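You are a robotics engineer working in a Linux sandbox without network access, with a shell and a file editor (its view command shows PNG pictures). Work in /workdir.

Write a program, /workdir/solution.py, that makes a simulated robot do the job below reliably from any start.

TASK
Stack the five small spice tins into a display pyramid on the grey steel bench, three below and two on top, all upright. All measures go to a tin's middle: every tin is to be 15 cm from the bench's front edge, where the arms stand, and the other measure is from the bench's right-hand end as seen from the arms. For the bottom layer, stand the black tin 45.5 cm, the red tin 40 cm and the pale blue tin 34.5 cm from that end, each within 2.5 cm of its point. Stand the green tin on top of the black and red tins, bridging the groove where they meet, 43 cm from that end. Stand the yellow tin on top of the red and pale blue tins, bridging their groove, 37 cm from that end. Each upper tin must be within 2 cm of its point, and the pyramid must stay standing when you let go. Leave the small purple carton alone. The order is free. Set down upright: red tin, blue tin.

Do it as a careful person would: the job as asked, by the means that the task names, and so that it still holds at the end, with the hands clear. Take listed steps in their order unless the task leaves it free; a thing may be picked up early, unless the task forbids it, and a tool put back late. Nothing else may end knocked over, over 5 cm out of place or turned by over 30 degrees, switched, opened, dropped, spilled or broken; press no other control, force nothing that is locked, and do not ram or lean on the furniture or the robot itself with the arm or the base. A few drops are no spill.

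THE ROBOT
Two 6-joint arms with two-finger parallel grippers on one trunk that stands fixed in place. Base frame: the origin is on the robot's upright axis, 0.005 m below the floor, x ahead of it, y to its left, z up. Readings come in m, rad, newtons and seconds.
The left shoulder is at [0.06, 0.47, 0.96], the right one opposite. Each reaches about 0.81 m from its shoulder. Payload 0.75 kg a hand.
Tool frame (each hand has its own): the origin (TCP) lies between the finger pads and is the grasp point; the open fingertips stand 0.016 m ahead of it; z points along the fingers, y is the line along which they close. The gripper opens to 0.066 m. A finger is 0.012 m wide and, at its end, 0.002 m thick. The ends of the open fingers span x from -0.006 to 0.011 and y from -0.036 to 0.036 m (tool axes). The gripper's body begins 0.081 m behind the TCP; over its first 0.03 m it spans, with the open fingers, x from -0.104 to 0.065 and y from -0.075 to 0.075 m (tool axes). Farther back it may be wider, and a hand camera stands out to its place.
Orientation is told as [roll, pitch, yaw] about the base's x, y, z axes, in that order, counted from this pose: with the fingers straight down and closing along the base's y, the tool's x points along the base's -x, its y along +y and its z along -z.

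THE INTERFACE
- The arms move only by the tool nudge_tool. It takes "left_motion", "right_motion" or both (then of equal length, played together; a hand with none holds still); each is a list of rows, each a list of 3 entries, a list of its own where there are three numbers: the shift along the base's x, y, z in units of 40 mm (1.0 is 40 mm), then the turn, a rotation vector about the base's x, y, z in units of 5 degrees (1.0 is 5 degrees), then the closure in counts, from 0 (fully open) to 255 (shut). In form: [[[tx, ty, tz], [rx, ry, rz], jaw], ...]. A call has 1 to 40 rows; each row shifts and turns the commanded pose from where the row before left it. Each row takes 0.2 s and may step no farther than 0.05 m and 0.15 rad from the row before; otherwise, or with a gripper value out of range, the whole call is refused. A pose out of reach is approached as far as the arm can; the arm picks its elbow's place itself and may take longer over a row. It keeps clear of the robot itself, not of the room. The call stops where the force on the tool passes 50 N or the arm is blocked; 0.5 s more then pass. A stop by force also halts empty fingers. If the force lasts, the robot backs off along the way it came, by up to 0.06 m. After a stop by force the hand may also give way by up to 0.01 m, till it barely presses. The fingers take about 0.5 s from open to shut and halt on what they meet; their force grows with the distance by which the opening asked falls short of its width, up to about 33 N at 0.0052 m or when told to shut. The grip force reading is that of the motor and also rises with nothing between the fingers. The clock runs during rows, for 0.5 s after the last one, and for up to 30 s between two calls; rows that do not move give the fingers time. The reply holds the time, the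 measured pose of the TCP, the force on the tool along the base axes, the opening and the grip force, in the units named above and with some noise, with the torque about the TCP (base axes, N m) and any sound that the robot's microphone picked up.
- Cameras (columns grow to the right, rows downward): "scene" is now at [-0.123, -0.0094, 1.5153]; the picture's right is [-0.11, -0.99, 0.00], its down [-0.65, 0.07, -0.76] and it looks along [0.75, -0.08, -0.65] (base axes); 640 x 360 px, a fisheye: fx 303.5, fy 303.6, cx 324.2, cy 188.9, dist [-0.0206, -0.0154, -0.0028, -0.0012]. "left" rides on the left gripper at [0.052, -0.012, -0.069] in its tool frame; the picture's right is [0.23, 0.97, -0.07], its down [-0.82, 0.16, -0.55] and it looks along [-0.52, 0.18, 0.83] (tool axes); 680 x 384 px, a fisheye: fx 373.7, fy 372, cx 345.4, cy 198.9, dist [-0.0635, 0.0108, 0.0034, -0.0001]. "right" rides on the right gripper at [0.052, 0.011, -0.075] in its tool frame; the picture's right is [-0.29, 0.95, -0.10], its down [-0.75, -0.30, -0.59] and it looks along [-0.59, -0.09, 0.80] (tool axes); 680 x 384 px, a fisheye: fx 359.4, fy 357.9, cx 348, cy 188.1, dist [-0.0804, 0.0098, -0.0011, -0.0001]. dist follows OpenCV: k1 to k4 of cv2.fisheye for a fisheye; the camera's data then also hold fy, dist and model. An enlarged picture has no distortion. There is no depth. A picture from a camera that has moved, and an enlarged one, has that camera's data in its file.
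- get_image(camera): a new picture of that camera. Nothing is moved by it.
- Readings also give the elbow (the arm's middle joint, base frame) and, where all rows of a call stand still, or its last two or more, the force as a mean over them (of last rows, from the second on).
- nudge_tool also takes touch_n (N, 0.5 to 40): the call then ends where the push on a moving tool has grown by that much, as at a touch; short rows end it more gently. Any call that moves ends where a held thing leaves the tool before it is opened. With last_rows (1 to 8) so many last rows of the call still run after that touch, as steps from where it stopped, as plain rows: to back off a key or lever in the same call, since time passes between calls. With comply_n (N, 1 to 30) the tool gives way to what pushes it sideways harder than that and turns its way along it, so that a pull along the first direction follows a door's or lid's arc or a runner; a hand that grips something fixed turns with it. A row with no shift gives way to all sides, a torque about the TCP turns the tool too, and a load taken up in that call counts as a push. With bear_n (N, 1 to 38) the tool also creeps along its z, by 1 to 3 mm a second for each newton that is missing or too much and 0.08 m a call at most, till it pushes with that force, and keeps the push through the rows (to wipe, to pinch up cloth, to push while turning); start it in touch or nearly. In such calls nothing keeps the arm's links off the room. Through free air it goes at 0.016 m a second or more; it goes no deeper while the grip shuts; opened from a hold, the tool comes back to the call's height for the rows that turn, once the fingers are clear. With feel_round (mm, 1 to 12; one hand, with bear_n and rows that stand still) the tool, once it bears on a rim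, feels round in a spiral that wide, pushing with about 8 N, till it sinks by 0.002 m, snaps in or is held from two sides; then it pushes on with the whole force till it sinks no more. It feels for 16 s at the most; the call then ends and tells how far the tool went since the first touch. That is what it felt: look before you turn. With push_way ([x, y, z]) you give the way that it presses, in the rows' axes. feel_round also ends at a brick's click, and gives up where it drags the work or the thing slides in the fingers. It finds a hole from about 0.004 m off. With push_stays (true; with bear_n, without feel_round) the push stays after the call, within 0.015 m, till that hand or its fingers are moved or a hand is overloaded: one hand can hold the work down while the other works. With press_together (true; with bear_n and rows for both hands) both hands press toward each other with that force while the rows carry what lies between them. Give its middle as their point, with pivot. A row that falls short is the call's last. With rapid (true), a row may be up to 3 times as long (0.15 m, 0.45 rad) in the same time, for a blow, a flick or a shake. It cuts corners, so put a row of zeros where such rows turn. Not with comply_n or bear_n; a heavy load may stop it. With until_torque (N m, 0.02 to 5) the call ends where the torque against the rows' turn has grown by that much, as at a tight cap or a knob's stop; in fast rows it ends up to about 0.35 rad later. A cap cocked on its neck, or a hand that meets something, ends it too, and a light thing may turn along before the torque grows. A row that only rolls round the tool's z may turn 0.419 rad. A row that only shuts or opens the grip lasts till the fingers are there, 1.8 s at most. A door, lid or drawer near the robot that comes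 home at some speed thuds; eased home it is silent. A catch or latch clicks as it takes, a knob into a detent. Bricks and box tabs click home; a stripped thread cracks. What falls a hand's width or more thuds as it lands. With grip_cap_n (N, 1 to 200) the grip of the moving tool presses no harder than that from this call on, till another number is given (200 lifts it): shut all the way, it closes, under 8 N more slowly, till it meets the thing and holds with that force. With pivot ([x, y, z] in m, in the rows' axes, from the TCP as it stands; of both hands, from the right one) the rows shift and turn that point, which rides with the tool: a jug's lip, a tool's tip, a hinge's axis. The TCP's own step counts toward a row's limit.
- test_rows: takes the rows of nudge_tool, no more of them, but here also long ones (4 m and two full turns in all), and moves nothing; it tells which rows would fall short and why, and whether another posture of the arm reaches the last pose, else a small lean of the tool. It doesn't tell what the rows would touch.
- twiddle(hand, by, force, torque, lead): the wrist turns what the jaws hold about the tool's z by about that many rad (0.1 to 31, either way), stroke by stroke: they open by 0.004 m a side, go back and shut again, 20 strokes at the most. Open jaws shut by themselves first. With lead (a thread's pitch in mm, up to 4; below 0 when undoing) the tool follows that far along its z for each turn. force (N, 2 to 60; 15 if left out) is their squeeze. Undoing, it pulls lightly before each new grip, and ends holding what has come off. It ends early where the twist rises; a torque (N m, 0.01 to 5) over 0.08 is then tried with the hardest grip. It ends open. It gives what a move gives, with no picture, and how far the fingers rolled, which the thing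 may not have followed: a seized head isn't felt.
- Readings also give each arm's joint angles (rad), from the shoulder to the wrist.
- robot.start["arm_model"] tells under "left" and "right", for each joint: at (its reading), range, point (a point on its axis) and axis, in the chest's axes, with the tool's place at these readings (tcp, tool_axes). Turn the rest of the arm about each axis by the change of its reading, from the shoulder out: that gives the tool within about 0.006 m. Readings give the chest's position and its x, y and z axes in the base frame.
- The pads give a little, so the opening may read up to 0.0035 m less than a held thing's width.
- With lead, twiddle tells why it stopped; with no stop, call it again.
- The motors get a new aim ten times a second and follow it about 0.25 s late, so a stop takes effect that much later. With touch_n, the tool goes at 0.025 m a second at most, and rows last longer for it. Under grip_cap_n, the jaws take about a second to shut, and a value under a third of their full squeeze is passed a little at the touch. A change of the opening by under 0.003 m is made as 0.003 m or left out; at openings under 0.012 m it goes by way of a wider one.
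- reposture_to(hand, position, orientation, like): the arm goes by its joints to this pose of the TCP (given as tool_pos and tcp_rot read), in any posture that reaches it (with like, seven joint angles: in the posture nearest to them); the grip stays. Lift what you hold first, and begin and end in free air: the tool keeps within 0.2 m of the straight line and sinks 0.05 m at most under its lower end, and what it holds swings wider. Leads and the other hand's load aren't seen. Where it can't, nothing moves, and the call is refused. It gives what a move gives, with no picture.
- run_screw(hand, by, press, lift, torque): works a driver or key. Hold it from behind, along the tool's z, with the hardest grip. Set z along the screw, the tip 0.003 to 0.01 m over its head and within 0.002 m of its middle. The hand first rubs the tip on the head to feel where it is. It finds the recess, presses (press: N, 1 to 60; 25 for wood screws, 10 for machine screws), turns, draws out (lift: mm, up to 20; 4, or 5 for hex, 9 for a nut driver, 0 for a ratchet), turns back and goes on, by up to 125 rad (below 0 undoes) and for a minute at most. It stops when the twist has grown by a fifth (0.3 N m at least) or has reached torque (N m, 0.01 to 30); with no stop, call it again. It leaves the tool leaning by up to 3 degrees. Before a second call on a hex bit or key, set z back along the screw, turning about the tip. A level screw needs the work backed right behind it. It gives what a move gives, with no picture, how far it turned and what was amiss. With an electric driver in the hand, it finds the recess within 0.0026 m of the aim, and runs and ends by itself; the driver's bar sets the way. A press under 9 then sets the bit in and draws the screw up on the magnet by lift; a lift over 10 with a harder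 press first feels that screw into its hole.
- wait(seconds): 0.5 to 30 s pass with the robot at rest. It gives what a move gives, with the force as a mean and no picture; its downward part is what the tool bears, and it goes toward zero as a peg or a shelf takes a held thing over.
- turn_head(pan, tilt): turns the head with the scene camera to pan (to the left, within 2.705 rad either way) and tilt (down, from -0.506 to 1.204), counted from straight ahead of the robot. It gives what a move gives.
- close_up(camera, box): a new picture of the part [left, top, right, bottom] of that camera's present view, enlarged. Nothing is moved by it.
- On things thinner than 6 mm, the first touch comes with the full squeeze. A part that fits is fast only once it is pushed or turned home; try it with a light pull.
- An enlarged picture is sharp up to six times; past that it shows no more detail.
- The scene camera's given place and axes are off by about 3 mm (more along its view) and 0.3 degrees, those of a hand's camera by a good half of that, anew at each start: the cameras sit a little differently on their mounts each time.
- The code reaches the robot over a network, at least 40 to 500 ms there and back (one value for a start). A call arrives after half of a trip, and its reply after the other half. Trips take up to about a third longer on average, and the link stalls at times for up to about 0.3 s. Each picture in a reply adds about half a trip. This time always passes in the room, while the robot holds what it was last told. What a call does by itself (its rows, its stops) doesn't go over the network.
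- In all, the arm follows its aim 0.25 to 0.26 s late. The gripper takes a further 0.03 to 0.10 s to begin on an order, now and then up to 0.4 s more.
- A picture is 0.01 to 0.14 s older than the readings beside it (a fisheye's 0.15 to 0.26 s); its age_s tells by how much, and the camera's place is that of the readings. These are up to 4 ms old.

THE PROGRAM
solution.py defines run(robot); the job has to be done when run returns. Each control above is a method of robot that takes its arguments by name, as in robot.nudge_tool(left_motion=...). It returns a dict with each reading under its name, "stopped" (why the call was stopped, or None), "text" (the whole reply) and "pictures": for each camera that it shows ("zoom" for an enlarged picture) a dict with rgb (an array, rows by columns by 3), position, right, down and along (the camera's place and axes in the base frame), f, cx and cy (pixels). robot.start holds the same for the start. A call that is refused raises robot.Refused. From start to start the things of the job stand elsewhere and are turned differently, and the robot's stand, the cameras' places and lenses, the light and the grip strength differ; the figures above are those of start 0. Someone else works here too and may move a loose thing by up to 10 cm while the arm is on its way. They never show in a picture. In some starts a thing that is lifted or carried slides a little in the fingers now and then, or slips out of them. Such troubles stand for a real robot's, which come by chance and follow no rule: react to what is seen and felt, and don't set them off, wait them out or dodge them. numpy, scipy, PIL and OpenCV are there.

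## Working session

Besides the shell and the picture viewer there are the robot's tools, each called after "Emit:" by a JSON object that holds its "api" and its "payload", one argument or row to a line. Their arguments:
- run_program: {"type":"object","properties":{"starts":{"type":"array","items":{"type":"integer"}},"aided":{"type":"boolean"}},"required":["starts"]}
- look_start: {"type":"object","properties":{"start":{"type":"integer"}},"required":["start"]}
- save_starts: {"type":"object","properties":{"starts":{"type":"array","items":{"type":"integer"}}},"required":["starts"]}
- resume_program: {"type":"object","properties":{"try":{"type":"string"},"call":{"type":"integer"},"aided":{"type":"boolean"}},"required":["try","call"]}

Start 0 reads:
t: 0.0
left_tool_pos: [0.369, 0.6673, 1.1019]
left_tcp_rot: [-0.021, 0.032, -0.001]
left_wrist_force: [-0.4, 0.1, -0.2]
left_ft_torque: [0.04, 0.02, 0.02]
left_finger_gap: 0.066
left_grip_force: 0.0
left_joint angles: [-0.569, 0.061, 0.0, 1.358, 0.0, 1.763, -0.571]
left_elbow: [0.125, 0.5121, 1.2561]
right_tool_pos: [0.3296, -0.2587, 1.1156]
right_tcp_rot: [-0.009, 0.007, 0.002]
right_wrist_force: [-1.3, -0.1, 0.3]
right_ft_torque: [0.03, -0.03, 0.02]
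right_finger_gap: 0.066
right_grip_force: 0.1
right_joint angles: [0.667, -0.035, 0.0, 1.426, -0.002, 1.761, 0.663]
right_elbow: [0.0991, -0.44, 1.2621]
chest position: [0.0002, 0.0, 0.9598]
chest axes: [[1.0, 0.0, 0.0], [0.0, 1.0, 0.0], [0.0, 0.0, 1.0]]
head pan, tilt: [-0.112, 0.71]
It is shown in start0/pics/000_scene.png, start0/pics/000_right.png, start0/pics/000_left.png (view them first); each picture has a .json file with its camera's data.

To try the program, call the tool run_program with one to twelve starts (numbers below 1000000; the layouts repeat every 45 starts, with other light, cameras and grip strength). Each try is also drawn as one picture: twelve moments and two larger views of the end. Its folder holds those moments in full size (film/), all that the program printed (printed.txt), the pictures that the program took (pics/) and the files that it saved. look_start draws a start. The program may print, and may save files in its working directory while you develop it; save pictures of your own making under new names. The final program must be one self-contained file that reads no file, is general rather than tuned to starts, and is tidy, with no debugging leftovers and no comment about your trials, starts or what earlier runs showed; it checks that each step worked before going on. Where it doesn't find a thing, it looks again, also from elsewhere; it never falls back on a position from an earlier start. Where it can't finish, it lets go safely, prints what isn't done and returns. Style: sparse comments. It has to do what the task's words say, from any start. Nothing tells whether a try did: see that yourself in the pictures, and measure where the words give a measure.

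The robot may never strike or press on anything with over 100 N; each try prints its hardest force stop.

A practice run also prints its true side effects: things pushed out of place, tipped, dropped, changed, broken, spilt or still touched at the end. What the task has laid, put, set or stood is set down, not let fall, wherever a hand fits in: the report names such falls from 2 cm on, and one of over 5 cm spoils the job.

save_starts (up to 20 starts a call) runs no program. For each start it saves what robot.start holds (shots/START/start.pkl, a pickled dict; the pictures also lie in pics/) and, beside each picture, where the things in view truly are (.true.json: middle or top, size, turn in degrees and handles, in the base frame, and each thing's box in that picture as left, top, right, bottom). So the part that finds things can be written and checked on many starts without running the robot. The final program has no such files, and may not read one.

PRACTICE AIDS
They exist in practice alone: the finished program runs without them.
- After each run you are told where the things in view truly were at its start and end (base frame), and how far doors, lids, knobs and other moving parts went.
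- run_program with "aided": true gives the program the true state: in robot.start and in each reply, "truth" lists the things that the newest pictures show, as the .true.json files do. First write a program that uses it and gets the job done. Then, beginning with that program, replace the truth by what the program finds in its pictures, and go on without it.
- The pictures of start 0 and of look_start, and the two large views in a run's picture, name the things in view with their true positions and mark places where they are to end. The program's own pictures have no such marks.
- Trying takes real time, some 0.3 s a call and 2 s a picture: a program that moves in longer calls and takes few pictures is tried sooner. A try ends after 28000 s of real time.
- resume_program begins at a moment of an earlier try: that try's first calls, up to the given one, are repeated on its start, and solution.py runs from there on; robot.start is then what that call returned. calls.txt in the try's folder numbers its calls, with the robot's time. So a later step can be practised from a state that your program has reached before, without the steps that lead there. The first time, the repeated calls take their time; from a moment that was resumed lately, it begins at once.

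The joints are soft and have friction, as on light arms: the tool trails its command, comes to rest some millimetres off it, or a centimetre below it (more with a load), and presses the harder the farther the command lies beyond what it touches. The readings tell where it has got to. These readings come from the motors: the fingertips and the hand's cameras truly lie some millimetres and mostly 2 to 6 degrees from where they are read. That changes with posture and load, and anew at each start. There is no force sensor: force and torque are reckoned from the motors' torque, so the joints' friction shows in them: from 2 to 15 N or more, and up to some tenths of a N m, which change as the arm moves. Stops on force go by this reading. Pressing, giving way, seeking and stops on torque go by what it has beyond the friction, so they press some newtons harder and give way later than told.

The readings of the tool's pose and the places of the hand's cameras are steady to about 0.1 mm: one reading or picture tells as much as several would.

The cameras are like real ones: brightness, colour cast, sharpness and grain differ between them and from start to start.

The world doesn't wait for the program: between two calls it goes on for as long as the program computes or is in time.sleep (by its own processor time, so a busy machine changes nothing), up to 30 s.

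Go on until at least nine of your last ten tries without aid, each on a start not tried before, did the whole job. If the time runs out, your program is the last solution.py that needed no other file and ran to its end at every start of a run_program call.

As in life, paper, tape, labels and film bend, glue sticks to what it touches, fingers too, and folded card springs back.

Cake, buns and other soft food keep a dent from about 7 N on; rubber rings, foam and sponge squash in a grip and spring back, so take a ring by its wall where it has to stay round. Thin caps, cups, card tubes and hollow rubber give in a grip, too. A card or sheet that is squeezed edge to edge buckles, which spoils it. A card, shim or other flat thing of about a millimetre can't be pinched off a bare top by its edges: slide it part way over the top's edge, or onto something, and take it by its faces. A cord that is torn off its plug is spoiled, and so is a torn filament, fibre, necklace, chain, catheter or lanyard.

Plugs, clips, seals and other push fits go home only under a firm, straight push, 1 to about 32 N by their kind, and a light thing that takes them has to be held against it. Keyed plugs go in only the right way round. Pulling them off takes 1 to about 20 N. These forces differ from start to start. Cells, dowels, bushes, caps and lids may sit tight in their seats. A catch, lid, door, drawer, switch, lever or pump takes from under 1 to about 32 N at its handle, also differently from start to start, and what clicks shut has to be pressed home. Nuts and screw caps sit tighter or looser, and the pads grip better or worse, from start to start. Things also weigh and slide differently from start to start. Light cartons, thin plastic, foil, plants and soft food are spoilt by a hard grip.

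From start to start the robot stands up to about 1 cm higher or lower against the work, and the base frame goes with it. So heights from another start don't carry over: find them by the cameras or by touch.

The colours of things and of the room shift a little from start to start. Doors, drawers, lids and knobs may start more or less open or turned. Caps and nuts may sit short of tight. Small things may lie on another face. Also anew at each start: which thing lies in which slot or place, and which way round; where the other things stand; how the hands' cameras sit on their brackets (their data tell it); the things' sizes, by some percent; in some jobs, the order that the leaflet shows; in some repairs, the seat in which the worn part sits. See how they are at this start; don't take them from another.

```bash
cd /workdir; ls -laR . | head -50; for f in start0/pics/*.json; do echo $f; cat $f; echo; done; nproc; python3 -c "import cv2, numpy, scipy; print(cv2.__version__, numpy.__version__, scipy.__version__)"
```

```text
.:
total 16
drwxr-xr-x  4 agent agent 4096 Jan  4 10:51 .
drwxr-xr-x 22 root  root  4096 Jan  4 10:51 ..
drwxr-xr-x  2 agent agent 4096 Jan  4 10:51 pics
drwxr-xr-x  3 agent agent 4096 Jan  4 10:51 start0

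./pics:
total 8
drwxr-xr-x 2 agent agent 4096 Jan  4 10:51 .
drwxr-xr-x 4 agent agent 4096 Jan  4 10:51 ..

./start0:
total 12
drwxr-xr-x 3 agent agent 4096 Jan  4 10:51 .
drwxr-xr-x 4 agent agent 4096 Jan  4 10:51 ..
drwxr-xr-x 2 agent agent 4096 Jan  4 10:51 pics

./start0/pics:
total 1072
drwxr-xr-x 2 agent agent   4096 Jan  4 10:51 .
drwxr-xr-x 3 agent agent   4096 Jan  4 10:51 ..
-rw-r--r-- 1 agent agent    270 Jan  1  1970 000_left.json
-rw-r--r-- 1 agent agent 344947 Jan  1  1970 000_left.png
-rw-r--r-- 1 agent agent    274 Jan  1  1970 000_right.json
-rw-r--r-- 1 agent agent 316873 Jan  1  1970 000_right.png
-rw-r--r-- 1 agent agent    278 Jan  1  1970 000_scene.json
-rw-r--r-- 1 agent agent 408570 Jan  1  1970 000_scene.png
start0/pics/000_left.json
{"position": [0.319, 0.6575, 1.174], "right": [-0.225, 0.9729, 0.0541], "down": [0.84, 0.1656, 0.5167], "along": [0.4937, 0.1616, -0.8545], "f": 373.7, "cx": 345.4, "cy": 198.9, "fy": 372.0, "dist": [-0.0635, 0.0108, 0.0034, -0.0001], "model": "fisheye", "age_s": 0.229}
start0/pics/000_right.json
{"position": [0.2782, -0.2473, 1.1917], "right": [0.2932, 0.9515, 0.0929], "down": [0.7594, -0.2908, 0.582], "along": [0.5808, -0.1, -0.8078], "f": 359.4, "cx": 348.0, "cy": 188.1, "fy": 357.9, "dist": [-0.0804, 0.0098, -0.0011, -0.0001], "model": "fisheye", "age_s": 0.189}
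start0/pics/000_scene.json
{"position": [-0.123, -0.0094, 1.5153], "right": [-0.111, -0.9938, 0.0], "down": [-0.6477, 0.0724, -0.7584], "along": [0.7537, -0.0842, -0.6518], "f": 303.5, "cx": 324.2, "cy": 188.9, "fy": 303.6, "dist": [-0.0206, -0.0154, -0.0028, -0.0012], "model": "fisheye", "age_s": 0.198}
2
4.12.0 2.3.5 1.16.1
```

View /workdir/start0/pics/000_scene.png

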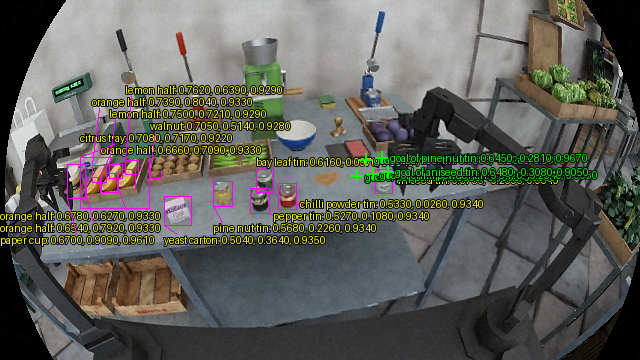

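View /workdir/start0/pics/000_right.png

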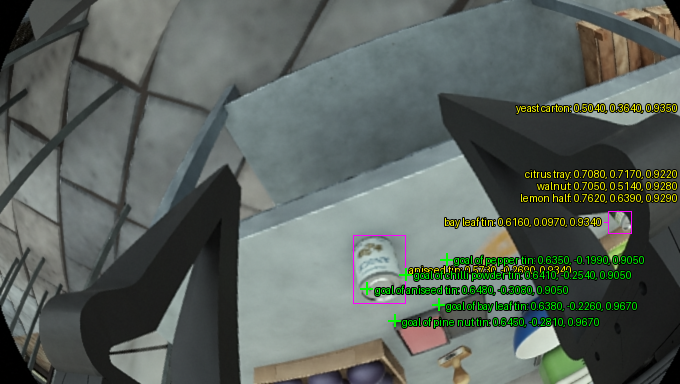

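View /workdir/start0/pics/000_left.png

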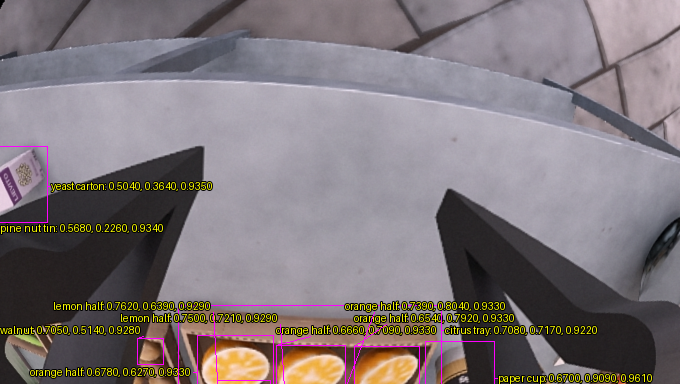

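Emit:
{"api": "save_starts", "payload": {
  "starts": [0,1,2,3,4,5,6,7,8,9,10,11,12,13,14,15,16,17,18,19]
}}

```text
shots/0: start.pkl, pics/000_scene.true.json, pics/000_right.true.json, pics/000_left.true.json
shots/1: start.pkl, pics/000_scene.true.json, pics/000_right.true.json, pics/000_left.true.json
shots/2: start.pkl, pics/000_scene.true.json, pics/000_right.true.json, pics/000_left.true.json
shots/3: start.pkl, pics/000_scene.true.json, pics/000_right.true.json, pics/000_left.true.json
shots/4: start.pkl, pics/000_scene.true.json, pics/000_right.true.json, pics/000_left.true.json
shots/5: start.pkl, pics/000_scene.true.json, pics/000_right.true.json, pics/000_left.true.json
shots/6: start.pkl, pics/000_scene.true.json, pics/000_right.true.json, pics/000_left.true.json
shots/7: start.pkl, pics/000_scene.true.json, pics/000_right.true.json, pics/000_left.true.json
shots/8: start.pkl, pics/000_scene.true.json, pics/000_right.true.json, pics/000_left.true.json
shots/9: start.pkl, pics/000_scene.true.json, pics/000_right.true.json, pics/000_left.true.json
shots/10: start.pkl, pics/000_scene.true.json, pics/000_right.true.json, pics/000_left.true.json
shots/11: start.pkl, pics/000_scene.true.json, pics/000_right.true.json, pics/000_left.true.json
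shots/12: start.pkl, pics/000_scene.true.json, pics/000_right.true.json, pics/000_left.true.json
shots/13: start.pkl, pics/000_scene.true.json, pics/000_right.true.json, pics/000_left.true.json
shots/14: start.pkl, pics/000_scene.true.json, pics/000_right.true.json, pics/000_left.true.json
shots/15: start.pkl, pics/000_scene.true.json, pics/000_right.true.json, pics/000_left.true.json
shots/16: start.pkl, pics/000_scene.true.json, pics/000_right.true.json, pics/000_left.true.json
shots/17: start.pkl, pics/000_scene.true.json, pics/000_right.true.json, pics/000_left.true.json
shots/18: start.pkl, pics/000_scene.true.json, pics/000_right.true.json, pics/000_left.true.json
shots/19: start.pkl, pics/000_scene.true.json, pics/000_right.true.json, pics/000_left.true.json
```

```bash
cd /workdir; ls -R shots/0; cat shots/0/pics/000_scene.true.json; python3 -c "
import pickle
d=pickle.load(open('shots/0/start.pkl','rb'))
for k,v in d.items():
    if k=='pictures':
        for c,p in v.items():
            print(c,{a:(b if a!='rgb' else b.shape) for a,b in p.items()})
    else: print(k,':',v)
"
```

```text
shots/0:
pics
start.pkl

shots/0/pics:
000_left.json
000_left.png
000_left.true.json
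000_right.json
000_right.png
000_right.true.json
000_scene.json
000_scene.png
000_scene.true.json
{"time_s": 0.0, "things": [{"name": "pepper tin", "centre": [0.527, 0.108, 0.934], "size": [0.046, 0.046, 0.059], "yaw": -83.0, "tilt": 0, "foot_top_z": [0.905, 0.964], "box": [250, 188, 269, 213]}, {"name": "packing bench corner", "top": [0.657, -0.383, 0.905], "size": [0.44, 0.24], "yaw": -83.0}, {"name": "chilli powder tin", "centre": [0.533, 0.026, 0.934], "size": [0.046, 0.046, 0.059], "yaw": -13.0, "tilt": 0, "foot_top_z": [0.905, 0.964], "box": [278, 183, 296, 209]}, {"name": "aniseed tin", "centre": [0.573, -0.269, 0.934], "size": [0.046, 0.046, 0.059], "yaw": -83.0, "tilt": 0, "foot_top_z": [0.905, 0.964], "box": [375, 169, 392, 193]}, {"name": "bay leaf tin", "centre": [0.616, 0.097, 0.934], "size": [0.046, 0.046, 0.059], "yaw": 5.0, "tilt": 0, "foot_top_z": [0.905, 0.964], "box": [256, 169, 273, 192]}, {"name": "pine nut tin", "centre": [0.568, 0.226, 0.934], "size": [0.046, 0.046, 0.059], "yaw": -66.0, "tilt": 0, "foot_top_z": [0.905, 0.964], "box": [213, 181, 232, 206]}, {"name": "orange half", "centre": [0.666, 0.709, 0.933], "size": [0.076, 0.076, 0.039], "yaw": 126.0, "tilt": 158, "foot_top_z": [0.897, 0.969], "box": [101, 173, 117, 192]}, {"name": "orange half", "centre": [0.678, 0.627, 0.933], "size": [0.076, 0.076, 0.039], "yaw": 134.0, "tilt": 158, "foot_top_z": [0.897, 0.969], "box": [118, 169, 135, 189]}, {"name": "orange half", "centre": [0.654, 0.792, 0.933], "size": [0.076, 0.076, 0.039], "yaw": 124.0, "tilt": 158, "foot_top_z": [0.897, 0.969], "box": [86, 177, 100, 195]}, {"name": "yeast carton", "centre": [0.504, 0.364, 0.935], "size": [0.066, 0.035, 0.06], "yaw": -65.0, "tilt": 0, "foot_top_z": [0.905, 0.965], "box": [164, 196, 191, 225]}, {"name":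 "citrus tray", "centre": [0.708, 0.717, 0.922], "size": [0.27, 0.19, 0.035], "yaw": -82.0, "tilt": 0, "foot_top_z": [0.905, 0.94], "box": [80, 157, 149, 208]}, {"name": "walnut", "centre": [0.705, 0.514, 0.928], "size": [0.033, 0.032, 0.042], "yaw": 21.0, "tilt": 96, "foot_top_z": [0.903, 0.952], "box": [150, 171, 161, 178]}, {"name": "paper cup", "centre": [0.67, 0.909, 0.961], "size": [0.09, 0.088, 0.112], "yaw": -83.0, "tilt": 0, "foot_top_z": [0.905, 1.017], "box": [67, 164, 85, 198]}, {"name": "lemon half", "centre": [0.75, 0.721, 0.929], "size": [0.062, 0.062, 0.032], "yaw": 124.0, "tilt": 158, "foot_top_z": [0.9, 0.958], "box": [109, 164, 122, 178]}, {"name": "orange half", "centre": [0.739, 0.804, 0.933], "size": [0.076, 0.076, 0.039], "yaw": 131.0, "tilt": 158, "foot_top_z": [0.897, 0.969], "box": [92, 165, 106, 182]}, {"name": "lemon half", "centre": [0.762, 0.639, 0.929], "size": [0.062, 0.062, 0.032], "yaw": 129.0, "tilt": 158, "foot_top_z": [0.9, 0.958], "box": [125, 160, 138, 174]}]}stopped : None
text : t: 0.0
left_tool_pos: [0.369, 0.6673, 1.1019]
left_tcp_rot: [-0.021, 0.032, -0.001]
left_wrist_force: [-0.4, 0.1, -0.2]
left_ft_torque: [0.04, 0.02, 0.02]
left_finger_gap: 0.066
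left_grip_force: 0.0
left_joint angles: [-0.569, 0.061, 0.0, 1.358, 0.0, 1.763, -0.571]
left_elbow: [0.125, 0.5121, 1.2561]
right_tool_pos: [0.3296, -0.2587, 1.1156]
right_tcp_rot: [-0.009, 0.007, 0.002]
right_wrist_force: [-1.3, -0.1, 0.3]
right_ft_torque: [0.03, -0.03, 0.02]
right_finger_gap: 0.066
right_grip_force: 0.1
right_joint angles: [0.667, -0.035, 0.0, 1.426, -0.002, 1.761, 0.663]
right_elbow: [0.0991, -0.44, 1.2621]
chest position: [0.0002, 0.0, 0.9598]
chest axes: [[1.0, 0.0, 0.0], [0.0, 1.0, 0.0], [0.0, 0.0, 1.0]]
head pan, tilt: [-0.112, 0.71]
t : 0.0
left_tool_pos : [0.369, 0.6673, 1.1019]
left_tcp_rot : [-0.021, 0.032, -0.001]
left_wrist_force : [-0.4, 0.1, -0.2]
left_ft_torque : [0.04, 0.02, 0.02]
left_finger_gap : 0.066
left_grip_force : 0.0
left_joint angles : [-0.569, 0.061, 0.0, 1.358, 0.0, 1.763, -0.571]
left_elbow : [0.125, 0.5121, 1.2561]
right_tool_pos : [0.3296, -0.2587, 1.1156]
right_tcp_rot : [-0.009, 0.007, 0.002]
right_wrist_force : [-1.3, -0.1, 0.3]
right_ft_torque : [0.03, -0.03, 0.02]
right_finger_gap : 0.066
right_grip_force : 0.1
right_joint angles : [0.667, -0.035, 0.0, 1.426, -0.002, 1.761, 0.663]
right_elbow : [0.0991, -0.44, 1.2621]
chest position : [0.0002, 0.0, 0.9598]
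chest axes : [[1.0, 0.0, 0.0], [0.0, 1.0, 0.0], [0.0, 0.0, 1.0]]
head pan, tilt : [-0.112, 0.71]
scene {'position': array([-0.123 , -0.0094,  1.5153]), 'right': array([-0.111 , -0.9938,  0.    ]), 'down': array([-0.6477,  0.0724, -0.7584]), 'along': array([ 0.7537, -0.0842, -0.6518]), 'f': 303.5, 'cx': 324.2, 'cy': 188.9, 'fy': 303.6, 'dist': array([-0.0206, -0.0154, -0.0028, -0.0012]), 'model': 'fisheye', 'age_s': 0.198, 'rgb': (360, 640, 3)}
right {'position': array([ 0.2782, -0.2473,  1.1917]), 'right': array([0.2932, 0.9515, 0.0929]), 'down': array([ 0.7594, -0.2908,  0.582 ]), 'along': array([ 0.5808, -0.1   , -0.8078]), 'f': 359.4, 'cx': 348.0, 'cy': 188.1, 'fy': 357.9, 'dist': array([-0.0804,  0.0098, -0.0011, -0.0001]), 'model': 'fisheye', 'age_s': 0.189, 'rgb': (384, 680, 3)}
left {'position': array([0.319 , 0.6575, 1.174 ]), 'right': array([-0.225 ,  0.9729,  0.0541]), 'down': array([0.84  , 0.1656, 0.5167]), 'along': array([ 0.4937,  0.1616, -0.8545]), 'f': 373.7, 'cx': 345.4, 'cy': 198.9, 'fy': 372.0, 'dist': array([-0.0635,  0.0108,  0.0034, -0.0001]), 'model': 'fisheye', 'age_s': 0.229, 'rgb': (384, 680, 3)}
arm_model : {'left': {'at': [-0.56863, 0.06091, 0.0, 1.35734, -0.00035, 1.76208, -0.57037], 'range': [[-3.05433, 3.05433], [-1.81514, 1.22173], [0.0, 0.0], [0.03491, 3.10669], [-3.05433, 3.05433], [-1.8326, 2.19911], [-3.05433, 3.05433]], 'point': [[0.06, 0.47, -0.0481], [0.06, 0.47, 0.0], [0.06, 0.47, 0.0], [0.1255, 0.5118, 0.2958], [0.2921, 0.6183, 0.3262], [0.3754, 0.6715, 0.3414], [0.3719, 0.6693, 0.2367]], 'axis': [[0.0, 0.0, -1.0], [-0.5384, 0.8427, 0.0], [0.0, 0.0, 0.0], [-0.5384, 0.8427, 0.0], [-0.8329, -0.5322, -0.152], [-0.5384, 0.8427, 0.0003], [0.0327, 0.0206, 0.9993]], 'slides': [False, False, False, False, False, False, False], 'tcp': [0.3689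, 0.6674, 0.1418], 'tool_axes': [[-0.9995, 0.0013, 0.0319], [0.0006, 0.9998, -0.0206], [-0.0319, -0.0206, -0.9993]]}, 'right': {'at': [0.66602, -0.03421, 0.0, 1.42628, -0.00175, 1.76016, 0.66392], 'range': [[-3.05433, 3.05433], [-1.81514, 1.22173], [0.0, 0.0], [0.03491, 3.10669], [-3.05433, 3.05433], [-1.8326, 2.19911], [-3.05433, 3.05433]], 'point': [[0.06, -0.47, -0.048], [0.06, -0.47, 0.0], [0.06, -0.47, 0.0], [0.0987, -0.4396, 0.3019], [0.2535, -0.318, 0.3374], [0.3309, -0.2572, 0.3552], [0.3301, -0.258, 0.2504]], 'axis': [[0.0, 0.0, 1.0], [-0.6178, 0.7863, 0.0], [0.0, 0.0, 0.0], [-0.6178, 0.7863, 0.0], [0.7738, 0.608, 0.1777], [-0.6176, 0.7865, -0.0017], [-0.0075, -0.008, -0.9999]], 'slides': [False, False, False, False, False, False, False], 'tcp': [0.3295, -0.2588, 0.1554], 'tool_axes': [[-1.0, -0.0009, 0.0067], [-0.001, 1.0, -0.008], [-0.0067, -0.008, -0.9999]]}}
```

Emit:
{"api": "save_starts", "payload": {
  "starts": [20,21,22,23,24,25,26,27,28,29,30,31,32,33,34,35,36,37,38,39]
}}

```text
shots/20: start.pkl, pics/000_scene.true.json, pics/000_right.true.json, pics/000_left.true.json
shots/21: start.pkl, pics/000_scene.true.json, pics/000_right.true.json, pics/000_left.true.json
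shots/22: start.pkl, pics/000_scene.true.json, pics/000_right.true.json, pics/000_left.true.json
shots/23: start.pkl, pics/000_scene.true.json, pics/000_right.true.json, pics/000_left.true.json
shots/24: start.pkl, pics/000_scene.true.json, pics/000_right.true.json, pics/000_left.true.json
shots/25: start.pkl, pics/000_scene.true.json, pics/000_right.true.json, pics/000_left.true.json
shots/26: start.pkl, pics/000_scene.true.json, pics/000_right.true.json, pics/000_left.true.json
shots/27: start.pkl, pics/000_scene.true.json, pics/000_right.true.json, pics/000_left.true.json
shots/28: start.pkl, pics/000_scene.true.json, pics/000_right.true.json, pics/000_left.true.json
shots/29: start.pkl, pics/000_scene.true.json, pics/000_right.true.json, pics/000_left.true.json
shots/30: start.pkl, pics/000_scene.true.json, pics/000_right.true.json, pics/000_left.true.json
shots/31: start.pkl, pics/000_scene.true.json, pics/000_right.true.json, pics/000_left.true.json
shots/32: start.pkl, pics/000_scene.true.json, pics/000_right.true.json, pics/000_left.true.json
shots/33: start.pkl, pics/000_scene.true.json, pics/000_right.true.json, pics/000_left.true.json
shots/34: start.pkl, pics/000_scene.true.json, pics/000_right.true.json, pics/000_left.true.json
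shots/35: start.pkl, pics/000_scene.true.json, pics/000_right.true.json, pics/000_left.true.json
shots/36: start.pkl, pics/000_scene.true.json, pics/000_right.true.json, pics/000_left.true.json
shots/37: start.pkl, pics/000_scene.true.json, pics/000_right.true.json, pics/000_left.true.json
shots/38: start.pkl, pics/000_scene.true.json, pics/000_right.true.json, pics/000_left.true.json
shots/39: start.pkl, pics/000_scene.true.json, pics/000_right.true.json, pics/000_left.true.json
```

Emit:
{"api": "save_starts", "payload": {
  "starts": [40,41,42,43,44]
}}

```text
shots/40: start.pkl, pics/000_scene.true.json, pics/000_right.true.json, pics/000_left.true.json
shots/41: start.pkl, pics/000_scene.true.json, pics/000_right.true.json, pics/000_left.true.json
shots/42: start.pkl, pics/000_scene.true.json, pics/000_right.true.json, pics/000_left.true.json
shots/43: start.pkl, pics/000_scene.true.json, pics/000_right.true.json, pics/000_left.true.json
shots/44: start.pkl, pics/000_scene.true.json, pics/000_right.true.json, pics/000_left.true.json
```

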